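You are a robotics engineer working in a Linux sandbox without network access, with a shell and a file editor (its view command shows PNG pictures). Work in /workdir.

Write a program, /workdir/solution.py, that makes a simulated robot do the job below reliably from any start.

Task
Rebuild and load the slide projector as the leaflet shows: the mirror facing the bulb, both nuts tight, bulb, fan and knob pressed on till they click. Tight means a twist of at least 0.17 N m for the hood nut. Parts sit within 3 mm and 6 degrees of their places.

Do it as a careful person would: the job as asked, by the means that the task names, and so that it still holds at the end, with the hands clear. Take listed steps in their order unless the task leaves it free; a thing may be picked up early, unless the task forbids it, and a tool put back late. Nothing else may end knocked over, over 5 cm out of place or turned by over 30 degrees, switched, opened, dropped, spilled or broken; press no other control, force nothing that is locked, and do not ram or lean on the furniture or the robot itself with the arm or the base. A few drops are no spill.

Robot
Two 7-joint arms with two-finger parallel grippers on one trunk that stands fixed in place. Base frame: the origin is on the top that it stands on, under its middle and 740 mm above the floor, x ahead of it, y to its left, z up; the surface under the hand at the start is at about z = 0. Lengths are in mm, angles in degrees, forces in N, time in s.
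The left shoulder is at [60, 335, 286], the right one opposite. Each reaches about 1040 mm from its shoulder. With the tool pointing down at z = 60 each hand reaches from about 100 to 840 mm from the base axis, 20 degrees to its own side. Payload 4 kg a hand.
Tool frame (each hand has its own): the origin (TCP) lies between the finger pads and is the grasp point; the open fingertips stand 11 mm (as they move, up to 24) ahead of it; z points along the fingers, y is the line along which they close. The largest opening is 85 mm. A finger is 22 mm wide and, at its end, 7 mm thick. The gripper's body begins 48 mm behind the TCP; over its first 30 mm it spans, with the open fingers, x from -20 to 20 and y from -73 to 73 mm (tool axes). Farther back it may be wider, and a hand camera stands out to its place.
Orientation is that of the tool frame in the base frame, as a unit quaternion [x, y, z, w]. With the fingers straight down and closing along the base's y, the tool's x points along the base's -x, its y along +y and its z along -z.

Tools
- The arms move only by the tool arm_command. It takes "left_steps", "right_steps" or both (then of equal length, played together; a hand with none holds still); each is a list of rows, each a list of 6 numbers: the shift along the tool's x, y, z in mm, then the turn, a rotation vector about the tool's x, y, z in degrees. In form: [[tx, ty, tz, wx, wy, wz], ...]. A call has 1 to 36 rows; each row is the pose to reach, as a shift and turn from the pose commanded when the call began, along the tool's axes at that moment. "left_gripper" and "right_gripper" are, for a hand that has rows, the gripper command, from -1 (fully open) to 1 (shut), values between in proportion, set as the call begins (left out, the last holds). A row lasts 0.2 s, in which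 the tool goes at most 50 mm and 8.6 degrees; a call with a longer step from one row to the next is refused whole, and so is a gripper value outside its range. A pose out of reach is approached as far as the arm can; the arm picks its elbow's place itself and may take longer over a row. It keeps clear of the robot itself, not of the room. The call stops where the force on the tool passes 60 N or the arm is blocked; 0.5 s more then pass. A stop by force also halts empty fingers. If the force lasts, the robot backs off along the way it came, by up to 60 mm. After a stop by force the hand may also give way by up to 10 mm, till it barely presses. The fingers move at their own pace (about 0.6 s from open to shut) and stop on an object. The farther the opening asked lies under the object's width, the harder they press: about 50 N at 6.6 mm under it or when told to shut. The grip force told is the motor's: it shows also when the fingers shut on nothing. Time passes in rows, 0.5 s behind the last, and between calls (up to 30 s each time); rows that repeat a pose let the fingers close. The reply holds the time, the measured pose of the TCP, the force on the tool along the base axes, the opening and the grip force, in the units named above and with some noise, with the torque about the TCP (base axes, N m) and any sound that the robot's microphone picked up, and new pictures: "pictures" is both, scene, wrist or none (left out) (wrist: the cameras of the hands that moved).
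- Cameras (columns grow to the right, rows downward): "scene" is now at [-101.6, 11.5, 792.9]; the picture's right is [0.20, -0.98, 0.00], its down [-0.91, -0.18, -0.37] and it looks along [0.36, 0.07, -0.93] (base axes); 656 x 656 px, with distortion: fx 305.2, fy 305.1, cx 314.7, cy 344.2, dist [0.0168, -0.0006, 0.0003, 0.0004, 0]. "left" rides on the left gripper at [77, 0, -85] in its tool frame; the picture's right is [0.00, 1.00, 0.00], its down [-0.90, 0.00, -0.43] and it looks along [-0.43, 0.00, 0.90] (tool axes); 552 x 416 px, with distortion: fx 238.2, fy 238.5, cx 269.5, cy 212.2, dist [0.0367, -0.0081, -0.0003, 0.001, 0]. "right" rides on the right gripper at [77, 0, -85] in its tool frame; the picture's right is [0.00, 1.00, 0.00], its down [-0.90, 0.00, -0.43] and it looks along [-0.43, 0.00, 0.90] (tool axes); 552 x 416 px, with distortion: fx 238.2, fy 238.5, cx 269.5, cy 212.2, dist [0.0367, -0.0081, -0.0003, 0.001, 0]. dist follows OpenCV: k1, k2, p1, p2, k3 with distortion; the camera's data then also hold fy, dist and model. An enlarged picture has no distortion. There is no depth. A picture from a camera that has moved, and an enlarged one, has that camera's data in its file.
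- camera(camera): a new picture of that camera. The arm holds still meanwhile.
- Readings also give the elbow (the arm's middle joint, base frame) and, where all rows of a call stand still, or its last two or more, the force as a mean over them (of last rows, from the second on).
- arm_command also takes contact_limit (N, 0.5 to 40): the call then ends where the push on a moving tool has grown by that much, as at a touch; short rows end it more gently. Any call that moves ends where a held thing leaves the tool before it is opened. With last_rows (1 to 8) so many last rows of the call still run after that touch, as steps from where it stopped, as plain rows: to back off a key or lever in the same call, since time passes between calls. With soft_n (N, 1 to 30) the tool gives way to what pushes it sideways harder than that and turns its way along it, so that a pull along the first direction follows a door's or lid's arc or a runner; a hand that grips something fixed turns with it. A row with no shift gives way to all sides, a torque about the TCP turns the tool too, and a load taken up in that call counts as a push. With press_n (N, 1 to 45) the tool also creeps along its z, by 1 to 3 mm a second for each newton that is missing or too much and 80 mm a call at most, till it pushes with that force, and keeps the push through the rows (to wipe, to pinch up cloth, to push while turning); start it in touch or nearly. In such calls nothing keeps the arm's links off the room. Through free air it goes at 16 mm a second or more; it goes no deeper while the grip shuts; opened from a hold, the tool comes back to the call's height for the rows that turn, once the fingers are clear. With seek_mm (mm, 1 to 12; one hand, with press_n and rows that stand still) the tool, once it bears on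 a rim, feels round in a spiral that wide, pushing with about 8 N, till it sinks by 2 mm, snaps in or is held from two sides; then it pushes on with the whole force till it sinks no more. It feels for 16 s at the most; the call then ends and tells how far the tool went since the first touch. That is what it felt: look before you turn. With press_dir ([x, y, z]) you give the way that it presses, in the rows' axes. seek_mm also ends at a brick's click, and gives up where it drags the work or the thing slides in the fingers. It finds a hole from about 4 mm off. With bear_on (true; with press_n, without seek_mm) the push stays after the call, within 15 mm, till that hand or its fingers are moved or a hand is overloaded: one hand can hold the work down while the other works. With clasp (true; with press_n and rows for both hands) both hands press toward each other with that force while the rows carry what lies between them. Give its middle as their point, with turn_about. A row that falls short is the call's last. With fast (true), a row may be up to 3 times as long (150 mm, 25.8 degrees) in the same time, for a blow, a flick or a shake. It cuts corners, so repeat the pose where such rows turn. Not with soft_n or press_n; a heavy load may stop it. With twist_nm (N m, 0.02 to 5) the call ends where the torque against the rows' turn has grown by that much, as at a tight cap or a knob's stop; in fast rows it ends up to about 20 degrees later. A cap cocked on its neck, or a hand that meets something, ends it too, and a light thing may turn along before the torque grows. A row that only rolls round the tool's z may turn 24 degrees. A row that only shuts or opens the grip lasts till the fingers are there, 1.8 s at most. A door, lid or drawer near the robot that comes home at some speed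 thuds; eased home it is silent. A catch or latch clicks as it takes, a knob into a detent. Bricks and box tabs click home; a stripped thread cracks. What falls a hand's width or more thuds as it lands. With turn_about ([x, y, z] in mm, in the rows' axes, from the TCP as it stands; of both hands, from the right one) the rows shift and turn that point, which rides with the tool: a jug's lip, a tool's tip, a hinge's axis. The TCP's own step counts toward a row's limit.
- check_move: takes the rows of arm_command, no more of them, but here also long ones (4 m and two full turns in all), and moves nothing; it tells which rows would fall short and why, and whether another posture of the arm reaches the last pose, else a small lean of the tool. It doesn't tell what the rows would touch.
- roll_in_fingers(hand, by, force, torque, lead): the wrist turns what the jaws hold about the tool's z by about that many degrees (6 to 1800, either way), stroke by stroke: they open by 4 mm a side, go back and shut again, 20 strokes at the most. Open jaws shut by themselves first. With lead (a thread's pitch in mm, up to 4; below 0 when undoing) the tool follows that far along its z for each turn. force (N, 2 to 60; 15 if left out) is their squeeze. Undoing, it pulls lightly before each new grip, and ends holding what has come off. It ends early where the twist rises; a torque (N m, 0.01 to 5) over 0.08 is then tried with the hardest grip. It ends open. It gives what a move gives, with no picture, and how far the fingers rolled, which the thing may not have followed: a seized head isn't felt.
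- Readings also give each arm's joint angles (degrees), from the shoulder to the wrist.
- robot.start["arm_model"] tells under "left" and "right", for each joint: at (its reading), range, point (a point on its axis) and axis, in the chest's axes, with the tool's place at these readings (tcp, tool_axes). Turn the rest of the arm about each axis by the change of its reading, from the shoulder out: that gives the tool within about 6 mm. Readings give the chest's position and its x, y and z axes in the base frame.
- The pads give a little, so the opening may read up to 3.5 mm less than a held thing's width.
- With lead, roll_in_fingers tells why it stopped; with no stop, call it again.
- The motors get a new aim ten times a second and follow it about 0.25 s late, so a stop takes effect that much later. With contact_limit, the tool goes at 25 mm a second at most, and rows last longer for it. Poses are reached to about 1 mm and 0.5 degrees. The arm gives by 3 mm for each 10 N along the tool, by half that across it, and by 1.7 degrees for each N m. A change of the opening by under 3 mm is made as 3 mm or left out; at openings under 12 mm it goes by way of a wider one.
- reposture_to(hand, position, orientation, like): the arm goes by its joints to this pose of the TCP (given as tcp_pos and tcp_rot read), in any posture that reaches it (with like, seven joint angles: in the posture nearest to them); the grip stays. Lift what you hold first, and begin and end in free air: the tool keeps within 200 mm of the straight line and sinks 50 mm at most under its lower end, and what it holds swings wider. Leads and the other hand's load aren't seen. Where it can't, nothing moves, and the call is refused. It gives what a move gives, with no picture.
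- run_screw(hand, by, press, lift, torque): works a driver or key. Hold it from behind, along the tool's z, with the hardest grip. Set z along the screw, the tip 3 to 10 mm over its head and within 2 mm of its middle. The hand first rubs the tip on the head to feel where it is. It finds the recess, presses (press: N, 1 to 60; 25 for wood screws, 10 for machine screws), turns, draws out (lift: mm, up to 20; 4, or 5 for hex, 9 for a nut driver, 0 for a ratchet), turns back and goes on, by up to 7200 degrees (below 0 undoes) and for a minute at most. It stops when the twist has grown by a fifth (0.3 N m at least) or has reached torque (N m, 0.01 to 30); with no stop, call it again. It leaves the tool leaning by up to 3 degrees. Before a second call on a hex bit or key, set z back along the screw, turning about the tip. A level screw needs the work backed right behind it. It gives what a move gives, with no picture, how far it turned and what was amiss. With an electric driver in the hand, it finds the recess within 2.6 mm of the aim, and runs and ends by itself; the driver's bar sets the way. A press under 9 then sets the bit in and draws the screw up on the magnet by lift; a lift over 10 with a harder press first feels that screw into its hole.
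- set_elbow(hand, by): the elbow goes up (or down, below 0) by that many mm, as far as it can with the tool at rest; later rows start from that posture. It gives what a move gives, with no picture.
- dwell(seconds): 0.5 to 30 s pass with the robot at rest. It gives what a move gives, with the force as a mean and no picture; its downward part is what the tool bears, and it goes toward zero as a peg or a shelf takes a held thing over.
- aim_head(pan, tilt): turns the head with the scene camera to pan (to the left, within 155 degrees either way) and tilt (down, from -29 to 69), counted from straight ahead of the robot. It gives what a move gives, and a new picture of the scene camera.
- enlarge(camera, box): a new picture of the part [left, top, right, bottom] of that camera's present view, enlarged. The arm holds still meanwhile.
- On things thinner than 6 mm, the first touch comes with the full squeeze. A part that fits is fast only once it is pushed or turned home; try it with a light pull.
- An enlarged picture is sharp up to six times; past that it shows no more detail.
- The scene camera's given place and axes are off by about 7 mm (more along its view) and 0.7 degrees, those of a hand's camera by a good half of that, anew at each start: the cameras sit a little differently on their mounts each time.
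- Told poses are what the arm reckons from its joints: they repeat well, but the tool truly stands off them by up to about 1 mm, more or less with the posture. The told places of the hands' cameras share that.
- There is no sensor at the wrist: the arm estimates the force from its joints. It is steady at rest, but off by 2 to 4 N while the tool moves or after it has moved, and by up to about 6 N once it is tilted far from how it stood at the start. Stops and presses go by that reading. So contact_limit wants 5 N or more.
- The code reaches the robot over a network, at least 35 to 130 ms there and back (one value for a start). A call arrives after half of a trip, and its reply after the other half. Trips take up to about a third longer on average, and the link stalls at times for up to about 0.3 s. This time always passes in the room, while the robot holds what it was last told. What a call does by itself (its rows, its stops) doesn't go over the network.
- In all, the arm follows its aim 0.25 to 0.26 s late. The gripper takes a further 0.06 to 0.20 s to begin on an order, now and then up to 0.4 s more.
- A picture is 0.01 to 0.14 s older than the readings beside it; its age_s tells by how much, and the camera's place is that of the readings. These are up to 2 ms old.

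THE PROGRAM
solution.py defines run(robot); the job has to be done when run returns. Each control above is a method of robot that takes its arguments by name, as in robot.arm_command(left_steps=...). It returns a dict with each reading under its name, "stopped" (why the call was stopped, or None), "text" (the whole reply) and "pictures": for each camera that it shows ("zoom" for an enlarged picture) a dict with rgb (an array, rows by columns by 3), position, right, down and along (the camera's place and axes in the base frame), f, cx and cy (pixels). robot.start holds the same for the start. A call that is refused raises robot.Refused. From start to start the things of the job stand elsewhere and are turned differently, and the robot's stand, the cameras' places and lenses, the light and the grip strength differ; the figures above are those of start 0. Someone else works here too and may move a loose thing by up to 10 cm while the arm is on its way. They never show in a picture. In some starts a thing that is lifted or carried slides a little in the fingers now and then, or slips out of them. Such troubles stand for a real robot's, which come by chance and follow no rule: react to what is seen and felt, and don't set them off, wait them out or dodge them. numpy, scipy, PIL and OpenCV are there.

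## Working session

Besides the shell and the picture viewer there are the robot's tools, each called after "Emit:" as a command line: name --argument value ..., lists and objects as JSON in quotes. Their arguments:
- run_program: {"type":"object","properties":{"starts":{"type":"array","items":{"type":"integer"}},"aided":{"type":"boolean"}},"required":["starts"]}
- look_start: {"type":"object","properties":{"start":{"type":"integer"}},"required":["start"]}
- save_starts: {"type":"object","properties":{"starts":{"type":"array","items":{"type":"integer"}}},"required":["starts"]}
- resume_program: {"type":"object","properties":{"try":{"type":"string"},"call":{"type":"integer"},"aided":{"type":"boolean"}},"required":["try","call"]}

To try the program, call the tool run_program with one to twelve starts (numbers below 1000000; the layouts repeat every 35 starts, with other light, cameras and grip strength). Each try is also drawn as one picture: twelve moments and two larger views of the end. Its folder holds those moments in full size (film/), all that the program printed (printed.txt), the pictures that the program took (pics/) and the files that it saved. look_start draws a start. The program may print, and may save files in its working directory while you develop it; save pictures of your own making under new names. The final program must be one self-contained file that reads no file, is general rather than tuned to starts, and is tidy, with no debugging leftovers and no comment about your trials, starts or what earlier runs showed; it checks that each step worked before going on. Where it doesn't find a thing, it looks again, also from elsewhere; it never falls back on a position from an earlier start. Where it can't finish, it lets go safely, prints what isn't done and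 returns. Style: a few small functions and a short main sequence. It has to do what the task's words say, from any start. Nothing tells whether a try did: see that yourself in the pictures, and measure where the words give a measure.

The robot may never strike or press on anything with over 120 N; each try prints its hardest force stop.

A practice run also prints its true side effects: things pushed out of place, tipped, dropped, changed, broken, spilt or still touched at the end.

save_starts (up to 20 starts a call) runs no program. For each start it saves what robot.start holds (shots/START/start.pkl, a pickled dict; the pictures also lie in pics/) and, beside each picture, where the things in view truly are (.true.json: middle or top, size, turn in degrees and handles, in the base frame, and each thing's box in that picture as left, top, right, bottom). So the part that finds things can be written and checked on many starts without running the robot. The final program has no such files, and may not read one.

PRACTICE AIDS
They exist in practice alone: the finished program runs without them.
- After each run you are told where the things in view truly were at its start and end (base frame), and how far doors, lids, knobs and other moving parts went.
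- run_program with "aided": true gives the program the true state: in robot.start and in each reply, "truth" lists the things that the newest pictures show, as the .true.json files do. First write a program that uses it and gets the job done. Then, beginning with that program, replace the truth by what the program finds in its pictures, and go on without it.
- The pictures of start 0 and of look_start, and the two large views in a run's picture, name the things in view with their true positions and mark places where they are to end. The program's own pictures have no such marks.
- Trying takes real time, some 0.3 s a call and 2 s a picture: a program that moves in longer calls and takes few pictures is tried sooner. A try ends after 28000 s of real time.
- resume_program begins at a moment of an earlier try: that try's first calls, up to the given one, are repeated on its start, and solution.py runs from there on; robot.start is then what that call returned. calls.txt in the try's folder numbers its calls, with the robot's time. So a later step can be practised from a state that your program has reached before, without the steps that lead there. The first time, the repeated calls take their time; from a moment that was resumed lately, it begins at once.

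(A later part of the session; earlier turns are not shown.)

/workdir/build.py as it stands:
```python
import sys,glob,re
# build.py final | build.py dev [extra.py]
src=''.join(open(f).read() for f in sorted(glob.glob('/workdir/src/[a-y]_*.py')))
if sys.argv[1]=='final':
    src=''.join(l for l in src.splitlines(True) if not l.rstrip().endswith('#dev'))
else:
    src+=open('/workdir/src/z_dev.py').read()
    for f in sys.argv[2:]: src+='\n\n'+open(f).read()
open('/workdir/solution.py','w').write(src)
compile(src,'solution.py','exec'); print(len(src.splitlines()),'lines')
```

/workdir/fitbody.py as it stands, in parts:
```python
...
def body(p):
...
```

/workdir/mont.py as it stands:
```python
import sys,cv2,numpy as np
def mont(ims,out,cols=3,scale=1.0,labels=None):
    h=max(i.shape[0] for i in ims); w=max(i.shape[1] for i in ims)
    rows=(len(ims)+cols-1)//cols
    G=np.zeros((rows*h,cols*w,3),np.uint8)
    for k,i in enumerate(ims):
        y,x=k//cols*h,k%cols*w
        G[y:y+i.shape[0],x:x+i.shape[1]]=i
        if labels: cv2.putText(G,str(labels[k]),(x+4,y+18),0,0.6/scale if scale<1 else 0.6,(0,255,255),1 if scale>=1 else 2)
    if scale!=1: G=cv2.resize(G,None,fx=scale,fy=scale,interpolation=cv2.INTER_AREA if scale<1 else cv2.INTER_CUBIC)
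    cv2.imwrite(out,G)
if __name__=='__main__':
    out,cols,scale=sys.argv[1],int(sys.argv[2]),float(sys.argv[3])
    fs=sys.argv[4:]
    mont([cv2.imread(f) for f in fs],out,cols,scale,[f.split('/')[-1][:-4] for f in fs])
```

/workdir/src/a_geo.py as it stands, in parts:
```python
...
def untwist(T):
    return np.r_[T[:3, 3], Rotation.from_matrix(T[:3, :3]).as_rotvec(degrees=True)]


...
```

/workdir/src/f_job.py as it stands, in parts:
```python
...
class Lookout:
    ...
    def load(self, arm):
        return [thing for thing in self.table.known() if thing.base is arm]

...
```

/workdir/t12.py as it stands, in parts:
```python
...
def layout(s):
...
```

View /workdir/tmp/m.jpg

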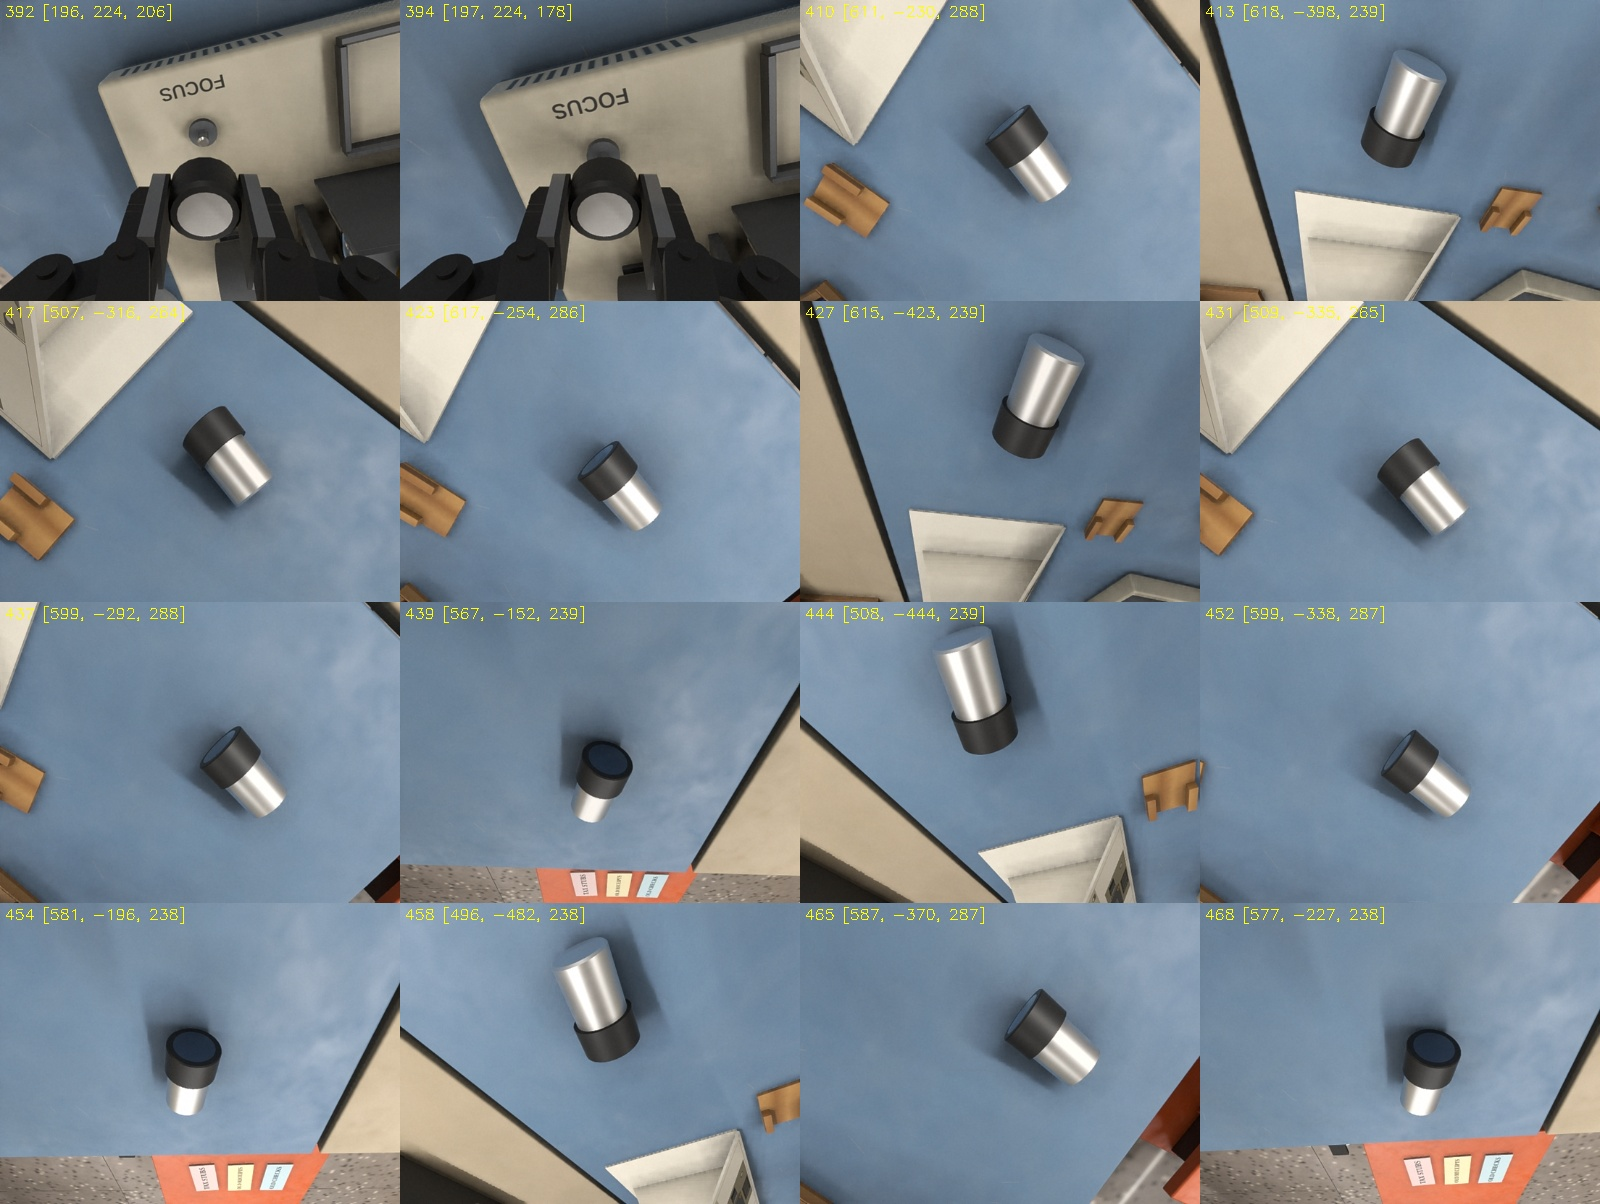

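```bash
cd /workdir; grep -l "lay{" *.py; grep -n "lay{" *.py | head; cat devv.py
```

```text
t12.py
t20.py
t21.py
t22.py
t12.py:8:    for n,(ba,l) in pickle.load(open(f'tmp/lay{s}.pkl','rb')).items(): by[n].base,by[n].local=by.get(ba),l
t20.py:21:    pickle.dump({x.name:(getattr(x.base,'name',None),x.local) for x in (*W.loose,*W.optics,*W.slides)},open(f'tmp/lay{s}.pkl','wb'))
t21.py:7:    for n,(b,l) in pickle.load(open(f'tmp/lay{s}.pkl','rb')).items(): by[n].base,by[n].local=by.get(b),l
t22.py:7:    for n,(b,l) in pickle.load(open(f'tmp/lay{s}.pkl','rb')).items(): by[n].base,by[n].local=by.get(b),l
import pickle,sys,time,glob
sys.path.insert(0,'/workdir')
np=__import__('numpy'); np.set_printoptions(suppress=True,precision=2,linewidth=200)
HOOKS={}
def log(*a,**k):
    if a[0] in HOOKS: HOOKS[a[0]](*a[1:],**k)
def truth(*a): pass
for f in sorted(glob.glob('/workdir/src/[a-f]_*.py')): exec(compile(open(f).read(),f,'exec'))
from mont import mont
CAMERA = shift(77, 0, -85) @ turn(y=-25.55) @ turn(z=90)
class FakeArm:
    def __init__(s,h): s.hand=h; s.eye=CAMERA.copy(); s.opening=85
def load(s):
    V,tr=pickle.load(open(f'/workdir/runs/01{0 if s<2 else 1}_start{s}/views.pkl','rb'))
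    arms={h:FakeArm(h) for h in ('left','right')}; P=[]; truth={}
    for v in V:
        for t in v[5] or []: truth[(t['name'],tuple(t['centre']))]=t
        if v[1]=='scene': continue
        A=arms[v[1]]; A.pose=v[2]; p=Picture(v[4],A); p.name=v[0]; p.raw=v[4]; P.append(p)
    for A in arms.values(): A.mat=mat_tone([p for p in P if p.arm is A and p.name=='survey'])
    for t in tr['start']: truth[(t['name'],tuple(t['centre']))]=t
    return arms,P,list(truth.values())
def draw(p,items,scale=1):
    im=cv2.resize(p.raw['rgb'][...,::-1],None,fx=scale,fy=scale,interpolation=cv2.INTER_CUBIC)
    for shape,T in items:
        if T is None: continue
        pts,_=outline(p,shape,p.view@T)
        for q in (p.pixels(apply(p.view@T,pts))+.5)*scale-.5: cv2.circle(im,(int(q[0]*16),int(q[1]*16)),8,(0,255,0),-1,cv2.LINE_AA,4)
    return im
def dbg(f):
    d=pickle.load(open(f,'rb')); A=FakeArm('x'); A.eye,A.mat,A.opening,A.pose=d['eye'],d['mat'],d['opening'],d['tool']
    p=Picture(d['data'],A); p.raw=d['data']; W=Table(); st=d['state']
    by={x.name:x for x in (*W.loose,*W.optics,*W.slides)}
    for h,v in st['arms'].items(): by[h]=FakeArm(h); by[h].pose=v[2]
    for n,(b,l) in st['things'].items(): by[n].base,by[n].local=by.get(b),l
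    W.low,W.high=st['low'],st['high']; W.mat=union(patch(25, 25, 'mat').moved(shift(*corner + [25, 25, -1])) for corner in grid(W.low - 10, W.high - 20, 50).reshape(-1, 3))
    return p,W,d['pose'],by
def world(st):
    W=Table(); by={x.name:x for x in (*W.loose,*W.optics,*W.slides)}
    for h,v in st['arms'].items(): by[h]=FakeArm(h); by[h].eye,by[h].mat,by[h].pose=v
    for n,(b,l) in st['things'].items(): by[n].base,by[n].local=by.get(b),(l@ALONG_X if n=='lens' and l is not None and 'v2' not in st else l)
    W.low,W.high=st['low'],st['high']; W.mat=union(patch(25, 25, 'mat').moved(shift(*corner + [25, 25, -1])) for corner in grid(W.low - 10, W.high - 20, 50).reshape(-1, 3))
    return W,by
def drop(f):
    d=pickle.load(open(f,'rb')); W,by=world(d['state']); P=[]
    for data,tool,h,op in d['pics']:
        A=by[h]; A.pose,A.opening=tool,op; p=Picture(data,A); p.raw=data; P.append(p)
    return P,W,by,d
```

Emit:
save_starts --starts '[24,25,26,27,28,29]'

```text
shots/24: start.pkl, pics/000_scene.true.json, pics/000_right.true.json, pics/000_left.true.json
shots/25: start.pkl, pics/000_scene.true.json, pics/000_right.true.json, pics/000_left.true.json
shots/26: start.pkl, pics/000_scene.true.json, pics/000_right.true.json, pics/000_left.true.json
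shots/27: start.pkl, pics/000_scene.true.json, pics/000_right.true.json, pics/000_left.true.json
shots/28: start.pkl, pics/000_scene.true.json, pics/000_right.true.json, pics/000_left.true.json
shots/29: start.pkl, pics/000_scene.true.json, pics/000_right.true.json, pics/000_left.true.json
```

```bash
cd /workdir; python3 - <<'EOF'
import json
seen={}
for c in ('scene','left','right'):
    for t in json.load(open(f'/workdir/shots/28/pics/000_{c}.true.json')) if 1 else []:
        if isinstance(t,dict): seen[(t['name'],tuple(t.get('centre',[])))]=t
for t in seen.values(): print({k:v for k,v in t.items() if k not in('box',)})
EOF
grep -ln "layout{" *.py; cat t20.py
```

```text
mkstates.py
t12.py
t21.py
t22.py
# offline stock taking with the new code
from devv import *
exec(open('src/f_job.py').read())
R=[]
HOOKS['match']=lambda n,m,p: R.append((n,m,p))
KEY={'body':'slide projector','hood':'lamp hood','slide rack':'rack','optics rack':'rack','magazine':'slide magazine','fan':'fan','lens':'projection','bulb':'projector bulb','rear nut':'nut','front nut':'nut','knob':'knob','cradle':'cradle','stand':'stand','leaflet':'leaflet'}
for s in map(int,sys.argv[1:]):
    arms,P,tr=load(s); W=Table(); R.clear(); t0=time.process_time()
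    S=[p for p in P if p.name=='survey']; W.measure_mat(S); m,pose=W.find(W.body,S); W.body.put(pose)
    for h,A in arms.items():
        B=[p for p in P if p.name=='body' and p.arm is A]
        sh,A.eye,pose=max((fit_camera(W.body.pose@f,B) for f in EITHER_WAY),key=lambda f:f[0]); W.body.put(pose)
    W.take_stock(S,W.loose[1:])
    out=[]
    for n,mm,p in R:
        th=[x for x in W.loose if x.name==n][0]; mid=apply(p,(th.shape.corners.min(0)+th.shape.corners.max(0))/2)
        c=[norm(mid[:2]-t['centre'][:2]) for t in tr if KEY[n] in t['name'] and 'centre' in t]
        out.append(f'{n[:7]}:{mm:.2f}/{min(c) if c else -1:.0f}')
    out.append(str(untwist(W.leaflet.pose).round()))
    print(s,len(S),W.low,W.high,f'body {m:.2f} {sh:.2f}',*out,f'{time.process_time()-t0:.0f}s',flush=True)
    pickle.dump({x.name:(getattr(x.base,'name',None),x.local) for x in (*W.loose,*W.optics,*W.slides)},open(f'tmp/lay{s}.pkl','wb'))
```

```bash
cd /workdir; cat > x4.py <<'EOF'

def rebuild(fitter):
    pass
EOF
cat x1.py x4.py > x5.py; python3 build.py dev x5.py; cat > t61.py <<'EOF'
from t12 import *
for s in range(24):
    b,t=layout(s); print(s,untwist(t.body.pose)[[0,1,5]].round(),untwist(t.leaflet.pose)[[0,1,5]].round(),end=' | ' if s%2==0 else '\n')
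EOF
python3 t61.py; cat mkstates.py | head -30
```

```text
1708 lines
0 [ 277.   71. -139.] [504.  77.   1.] | 1 [203.  37. -89.] [500.  45.  -1.]
2 [348. -26. -94.] [525. -48.   0.] | 3 [230. 100.  83.] [524.  97.  -0.]
4 [285.  97. 179.] [520.  41.  -0.] | 5 [248.  58. 175.] [526.  50.   0.]
6 [312. -32. -89.] [519. -39.  -1.] | 7 [286. 185. -88.] [521. 157.  -1.]
8 [377. 166. -86.] [508. 126.   3.] | 9 [ 319.   90. -179.] [508.  47.  -0.]
10 [330.  69. -90.] [522.  21.  -1.] | 11 [250.  86.  -7.] [524.  51.  -1.]
12 [380.  74. -99.] [526.  49.  -0.] | 13 [326. 131. -90.] [507.  98.   2.]
14 [240. 107.  -5.] [449.  90.   1.] | 15 [268.  28.  -3.] [505.  60.  -3.]
16 [286. -52.  -1.] [468. -12.   0.] | 17 [ 251.   75. -143.] [516.  64.  -1.]
18 [ 256. -225.  -78.] [ 525. -253.    0.] | 19 [351.  67. -92.] [510.  74.   0.]
20 [386.  43.  84.] [525.  52.  -0.] | 21 [277. -40.  32.] [505. -42.  -1.]
22 [326. 116. -96.] [465. 130.  -1.] | 23 [361. 169.  79.] [525. 148.   0.]
from devv import *
import devv
cal=pickle.load(open('calib.pkl','rb'))
devv.log=lambda *a,**k: 0
for s in map(int,sys.argv[1:]):
    arms,P,truth=load(s); P=[p for p in P if p.name=='survey']
    for h in arms: arms[h].eye=cal[s,h][0]
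    W=Table(); W.measure_mat(P); miss=W.take_stock(P,W.loose)
    g=[t for t in truth if t['name']=='lamp hood'][0]
    if abs(untwist(turn(z=-g['yaw'])@W.hood.pose)[5])>90: W.hood.put(W.hood.pose@turn(z=180))
    print(s,[m.name for m in miss],[(t['name'],t['centre']) for t in truth if 'nut' in t['name']])
    pickle.dump({x.name:(getattr(x.base,'name',None),x.local) for x in (*W.loose,*W.optics,*W.slides)},open(f'tmp/layout{s}.pkl','wb'))
```

Emit:
run_program --starts '[59,60,61,62,63,64]' --aided true

```text
start 59: the program ran to its end; ended at 215 s after 80 calls; force stops 0; side effects: none; picture: runs/043_start59/film.png
truly, at the start (base frame, mm): projector body middle [293.0, -179.0, 58.0], turned 172.0 degrees; red-framed mirror middle [264.0, 41.0, 29.0], turned -90.0 degrees; condenser lens middle [263.0, 113.0, 29.0], turned -90.0 degrees; green heat filter middle [264.0, 77.0, 29.0], turned -90.0 degrees; condenser lens middle [264.0, 5.0, 29.0], turned -90.0 degrees; lamp hood middle [527.0, 69.0, 40.0], turned -127.0 degrees; projection lens middle [49.0, -470.0, 23.0], turned -79.0 degrees; slide magazine middle [428.0, -576.0, 13.0], turned -84.0 degrees; white photo slide middle [331.0, -462.0, 31.0], turned -91.0 degrees; blue photo slide middle [334.0, -366.0, 31.0], turned -91.0 degrees; yellow photo slide middle [330.0, -526.0, 31.0], turned -91.0 degrees; green photo slide middle [333.0, -398.0, 31.0], turned -91.0 degrees; red photo slide middle [331.0, -494.0, 31.0], turned -91.0 degrees; orange photo slide middle [332.0, -430.0, 31.0], turned -91.0 degrees; projector bulb middle [109.0, 27.0, 9.0], turned -13.0 degrees; orange fan middle [356.0, 86.0, 16.0], turned -118.0 degrees
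truly, at the end (base frame, mm): projector body middle [293.0, -179.0, 58.0], turned 172.0 degrees; red-framed mirror middle [264.0, 41.0, 29.0], turned -90.0 degrees; condenser lens middle [263.0, 113.0, 29.0], turned -90.0 degrees; green heat filter middle [264.0, 77.0, 29.0], turned -90.0 degrees; condenser lens middle [264.0, 5.0, 29.0], turned -90.0 degrees; lamp hood middle [527.0, 69.0, 40.0], turned -127.0 degrees; projection lens middle [49.0, -470.0, 23.0], turned -79.0 degrees; slide magazine middle [428.0, -576.0, 13.0], turned -84.0 degrees; white photo slide middle [331.0, -462.0, 31.0], turned -91.0 degrees; blue photo slide middle [334.0, -366.0, 31.0], turned -91.0 degrees; yellow photo slide middle [330.0, -526.0, 31.0], turned -91.0 degrees; green photo slide middle [333.0, -398.0, 31.0], turned -91.0 degrees; red photo slide middle [331.0, -494.0, 31.0], turned -91.0 degrees; orange photo slide middle [332.0, -430.0, 31.0], turned -91.0 degrees; projector bulb middle [109.0, 27.0, 9.0], turned -13.0 degrees; orange fan middle [356.0, 86.0, 16.0], turned -118.0 degrees

start 60: the program ran to its end; ended at 214 s after 82 calls; force stops 0; side effects: none; picture: runs/043_start60/film.png
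truly, at the start (base frame, mm): projector body middle [273.0, -55.0, 58.0], turned -34.0 degrees; red-framed mirror middle [149.0, 252.0, 29.0], turned -88.0 degrees; condenser lens middle [147.0, 324.0, 29.0], turned -88.0 degrees; green heat filter middle [148.0, 288.0, 29.0], turned -88.0 degrees; condenser lens middle [150.0, 216.0, 29.0], turned -88.0 degrees; lamp hood middle [496.0, 311.0, 40.0], turned -75.0 degrees; projection lens middle [430.0, -318.0, 23.0], turned 176.0 degrees; slide magazine middle [548.0, -390.0, 13.0], turned -121.0 degrees; white photo slide middle [282.0, -364.0, 31.0], turned -102.0 degrees; blue photo slide middle [302.0, -270.0, 31.0], turned -102.0 degrees; yellow photo slide middle [268.0, -427.0, 31.0], turned -102.0 degrees; green photo slide middle [295.0, -302.0, 31.0], turned -102.0 degrees; red photo slide middle [275.0, -395.0, 31.0], turned -102.0 degrees; orange photo slide middle [289.0, -333.0, 31.0], turned -102.0 degrees; projector bulb middle [317.0, 249.0, 9.0], turned 9.0 degrees; orange fan middle [232.0, 388.0, 16.0], turned -137.0 degrees
truly, at the end (base frame, mm): projector body middle [273.0, -55.0, 58.0], turned -34.0 degrees; red-framed mirror middle [149.0, 252.0, 29.0], turned -88.0 degrees; condenser lens middle [147.0, 324.0, 29.0], turned -88.0 degrees; green heat filter middle [148.0, 288.0, 29.0], turned -88.0 degrees; condenser lens middle [150.0, 216.0, 29.0], turned -88.0 degrees; lamp hood middle [496.0, 311.0, 40.0], turned -75.0 degrees; projection lens middle [430.0, -318.0, 23.0], turned 176.0 degrees; slide magazine middle [548.0, -390.0, 13.0], turned -121.0 degrees; white photo slide middle [282.0, -364.0, 31.0], turned -102.0 degrees; blue photo slide middle [302.0, -270.0,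 31.0], turned -102.0 degrees; yellow photo slide middle [268.0, -427.0, 31.0], turned -102.0 degrees; green photo slide middle [295.0, -302.0, 31.0], turned -102.0 degrees; red photo slide middle [275.0, -395.0, 31.0], turned -102.0 degrees; orange photo slide middle [289.0, -333.0, 31.0], turned -102.0 degrees; projector bulb middle [317.0, 249.0, 9.0], turned 9.0 degrees; orange fan middle [232.0, 388.0, 16.0], turned -137.0 degrees

start 61: the program ran to its end; ended at 220 s after 80 calls; force stops 0; side effects: none; picture: runs/043_start61/film.png
truly, at the start (base frame, mm): projector body middle [316.0, 9.0, 58.0], turned -10.0 degrees; red-framed mirror middle [213.0, 219.0, 29.0], turned -82.0 degrees; condenser lens middle [203.0, 291.0, 29.0], turned -82.0 degrees; green heat filter middle [208.0, 255.0, 29.0], turned -82.0 degrees; condenser lens middle [218.0, 184.0, 29.0], turned -82.0 degrees; lamp hood middle [372.0, 393.0, 40.0], turned 174.0 degrees; projection lens middle [286.0, -186.0, 23.0], turned 148.0 degrees; slide magazine middle [558.0, -429.0, 13.0], turned 7.0 degrees; white photo slide middle [281.0, -390.0, 31.0], turned -111.0 degrees; blue photo slide middle [315.0, -301.0, 31.0], turned -111.0 degrees; yellow photo slide middle [258.0, -450.0, 31.0], turned -111.0 degrees; green photo slide middle [303.0, -331.0, 31.0], turned -111.0 degrees; red photo slide middle [269.0, -420.0, 31.0], turned -111.0 degrees; orange photo slide middle [292.0, -361.0, 31.0], turned -111.0 degrees; projector bulb middle [542.0, 243.0, 9.0], turned -4.0 degrees; orange fan middle [458.0, 179.0, 16.0], turned 45.0 degrees
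truly, at the end (base frame, mm): projector body middle [316.0, 9.0, 58.0], turned -10.0 degrees; red-framed mirror middle [213.0, 219.0, 29.0], turned -82.0 degrees; condenser lens middle [203.0, 291.0, 29.0], turned -82.0 degrees; green heat filter middle [208.0, 255.0, 29.0], turned -82.0 degrees; condenser lens middle [218.0, 184.0, 29.0], turned -82.0 degrees; lamp hood middle [372.0, 393.0, 40.0], turned 174.0 degrees; projection lens middle [286.0, -186.0, 23.0], turned 148.0 degrees; slide magazine middle [558.0, -429.0, 13.0], turned 7.0 degrees; white photo slide middle [281.0, -390.0, 31.0], turned -111.0 degrees; blue photo slide middle [315.0, -301.0, 31.0], turned -111.0 degrees; yellow photo slide middle [258.0, -450.0, 31.0], turned -111.0 degrees; green photo slide middle [303.0, -331.0, 31.0], turned -111.0 degrees; red photo slide middle [269.0, -420.0, 31.0], turned -111.0 degrees; orange photo slide middle [292.0, -361.0, 31.0], turned -111.0 degrees; projector bulb middle [542.0, 243.0, 9.0], turned -4.0 degrees; orange fan middle [458.0, 179.0, 16.0], turned 45.0 degrees

start 62: the program ran to its end; ended at 255 s after 91 calls; force stops 0; side effects: none; picture: runs/043_start62/film.png
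truly, at the start (base frame, mm): projector body middle [309.0, -28.0, 58.0], turned -11.0 degrees; red-framed mirror middle [187.0, 265.0, 29.0], turned -94.0 degrees; condenser lens middle [192.0, 336.0, 29.0], turned -94.0 degrees; green heat filter middle [189.0, 301.0, 29.0], turned -94.0 degrees; condenser lens middle [184.0, 229.0, 29.0], turned -94.0 degrees; lamp hood middle [460.0, 315.0, 40.0], turned -178.0 degrees; projection lens middle [550.0, -313.0, 23.0], turned -145.0 degrees; slide magazine middle [366.0, -226.0, 13.0], turned -105.0 degrees; white photo slide middle [259.0, -321.0, 31.0], turned -94.0 degrees; blue photo slide middle [265.0, -225.0, 31.0], turned -94.0 degrees; yellow photo slide middle [255.0, -385.0, 31.0], turned -94.0 degrees; green photo slide middle [263.0, -257.0, 31.0], turned -94.0 degrees; red photo slide middle [257.0, -353.0, 31.0], turned -94.0 degrees; orange photo slide middle [261.0, -289.0, 31.0], turned -94.0 degrees; projector bulb middle [184.0, 149.0, 9.0], turned 117.0 degrees; orange fan middle [317.0, 275.0, 16.0], turned -37.0 degrees
truly, at the end (base frame, mm): projector body middle [309.0, -28.0, 58.0], turned -11.0 degrees; red-framed mirror middle [187.0, 265.0, 29.0], turned -94.0 degrees; condenser lens middle [192.0, 336.0, 29.0], turned -94.0 degrees; green heat filter middle [189.0, 301.0, 29.0], turned -94.0 degrees; condenser lens middle [184.0, 229.0, 29.0], turned -94.0 degrees; lamp hood middle [460.0, 315.0, 40.0], turned -178.0 degrees; projection lens middle [550.0, -313.0, 23.0], turned -145.0 degrees; slide magazine middle [366.0, -226.0, 13.0], turned -105.0 degrees; white photo slide middle [259.0, -321.0, 31.0], turned -94.0 degrees; blue photo slide middle [265.0, -225.0, 31.0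], turned -94.0 degrees; yellow photo slide middle [255.0, -385.0, 31.0], turned -94.0 degrees; green photo slide middle [263.0, -257.0, 31.0], turned -94.0 degrees; red photo slide middle [257.0, -353.0, 31.0], turned -94.0 degrees; orange photo slide middle [261.0, -289.0, 31.0], turned -94.0 degrees; projector bulb middle [184.0, 149.0, 9.0], turned 117.0 degrees; orange fan middle [317.0, 275.0, 16.0], turned -37.0 degrees

start 63: the program ran to its end; ended at 209 s after 79 calls; force stops 0; side effects: none; picture: runs/043_start63/film.png
truly, at the start (base frame, mm): projector body middle [245.0, 81.0, 58.0], turned 166.0 degrees; red-framed mirror middle [307.0, 408.0, 29.0], turned -91.0 degrees; condenser lens middle [308.0, 480.0, 29.0], turned -91.0 degrees; green heat filter middle [307.0, 444.0, 29.0], turned -91.0 degrees; condenser lens middle [306.0, 372.0, 29.0], turned -91.0 degrees; lamp hood middle [511.0, 422.0, 40.0], turned 79.0 degrees; projection lens middle [593.0, -249.0, 23.0], turned 82.0 degrees; slide magazine middle [60.0, -178.0, 13.0], turned 60.0 degrees; white photo slide middle [283.0, -280.0, 31.0], turned -110.0 degrees; blue photo slide middle [316.0, -190.0, 31.0], turned -110.0 degrees; yellow photo slide middle [261.0, -340.0, 31.0], turned -110.0 degrees; green photo slide middle [305.0, -220.0, 31.0], turned -110.0 degrees; red photo slide middle [272.0, -310.0, 31.0], turned -110.0 degrees; orange photo slide middle [294.0, -250.0, 31.0], turned -110.0 degrees; projector bulb middle [238.0, 259.0, 9.0], turned 75.0 degrees; orange fan middle [145.0, 267.0, 16.0], turned -109.0 degrees
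truly, at the end (base frame, mm): projector body middle [245.0, 81.0, 58.0], turned 166.0 degrees; red-framed mirror middle [307.0, 408.0, 29.0], turned -91.0 degrees; condenser lens middle [308.0, 480.0, 29.0], turned -91.0 degrees; green heat filter middle [307.0, 444.0, 29.0], turned -91.0 degrees; condenser lens middle [306.0, 372.0, 29.0], turned -91.0 degrees; lamp hood middle [511.0, 422.0, 40.0], turned 79.0 degrees; projection lens middle [593.0, -249.0, 23.0], turned 82.0 degrees; slide magazine middle [60.0, -178.0, 13.0], turned 60.0 degrees; white photo slide middle [283.0, -280.0, 31.0], turned -110.0 degrees; blue photo slide middle [316.0, -190.0, 31.0], turned -110.0 degrees; yellow photo slide middle [261.0, -340.0, 31.0], turned -110.0 degrees; green photo slide middle [305.0, -220.0, 31.0], turned -110.0 degrees; red photo slide middle [272.0, -310.0, 31.0], turned -110.0 degrees; orange photo slide middle [294.0, -250.0, 31.0], turned -110.0 degrees; projector bulb middle [238.0, 259.0, 9.0], turned 75.0 degrees; orange fan middle [145.0, 267.0, 16.0], turned -109.0 degrees

start 64: the program ran to its end; ended at 202 s after 79 calls; force stops 0; side effects: none; picture: runs/043_start64/film.png
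truly, at the start (base frame, mm): projector body middle [292.0, 61.0, 58.0], turned -170.0 degrees; red-framed mirror middle [263.0, 358.0, 29.0], turned -94.0 degrees; condenser lens middle [268.0, 430.0, 29.0], turned -94.0 degrees; green heat filter middle [265.0, 394.0, 29.0], turned -94.0 degrees; condenser lens middle [260.0, 322.0, 29.0], turned -94.0 degrees; lamp hood middle [525.0, 348.0, 40.0], turned 17.0 degrees; projection lens middle [400.0, -366.0, 23.0], turned -58.0 degrees; slide magazine middle [362.0, -204.0, 13.0], turned -70.0 degrees; white photo slide middle [255.0, -261.0, 31.0], turned -92.0 degrees; blue photo slide middle [258.0, -165.0, 31.0], turned -92.0 degrees; yellow photo slide middle [253.0, -325.0, 31.0], turned -92.0 degrees; green photo slide middle [257.0, -197.0, 31.0], turned -92.0 degrees; red photo slide middle [254.0, -293.0, 31.0], turned -92.0 degrees; orange photo slide middle [256.0, -229.0, 31.0], turned -92.0 degrees; projector bulb middle [167.0, 223.0, 9.0], turned -55.0 degrees; orange fan middle [441.0, 479.0, 16.0], turned -8.0 degrees
truly, at the end (base frame, mm): projector body middle [292.0, 61.0, 58.0], turned -170.0 degrees; red-framed mirror middle [263.0, 358.0, 29.0], turned -94.0 degrees; condenser lens middle [268.0, 430.0, 29.0], turned -94.0 degrees; green heat filter middle [265.0, 394.0, 29.0], turned -94.0 degrees; condenser lens middle [260.0, 322.0, 29.0], turned -94.0 degrees; lamp hood middle [525.0, 348.0, 40.0], turned 17.0 degrees; projection lens middle [400.0, -366.0, 23.0], turned -58.0 degrees; slide magazine middle [362.0, -204.0, 13.0], turned -70.0 degrees; white photo slide middle [255.0, -261.0, 31.0], turned -92.0 degrees; blue photo slide middle [258.0, -165.0, 31.0], turned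 -92.0 degrees; yellow photo slide middle [253.0, -325.0, 31.0], turned -92.0 degrees; green photo slide middle [257.0, -197.0, 31.0], turned -92.0 degrees; red photo slide middle [254.0, -293.0, 31.0], turned -92.0 degrees; orange photo slide middle [256.0, -229.0, 31.0], turned -92.0 degrees; projector bulb middle [167.0, 223.0, 9.0], turned -55.0 degrees; orange fan middle [441.0, 479.0, 16.0], turned -8.0 degrees
```

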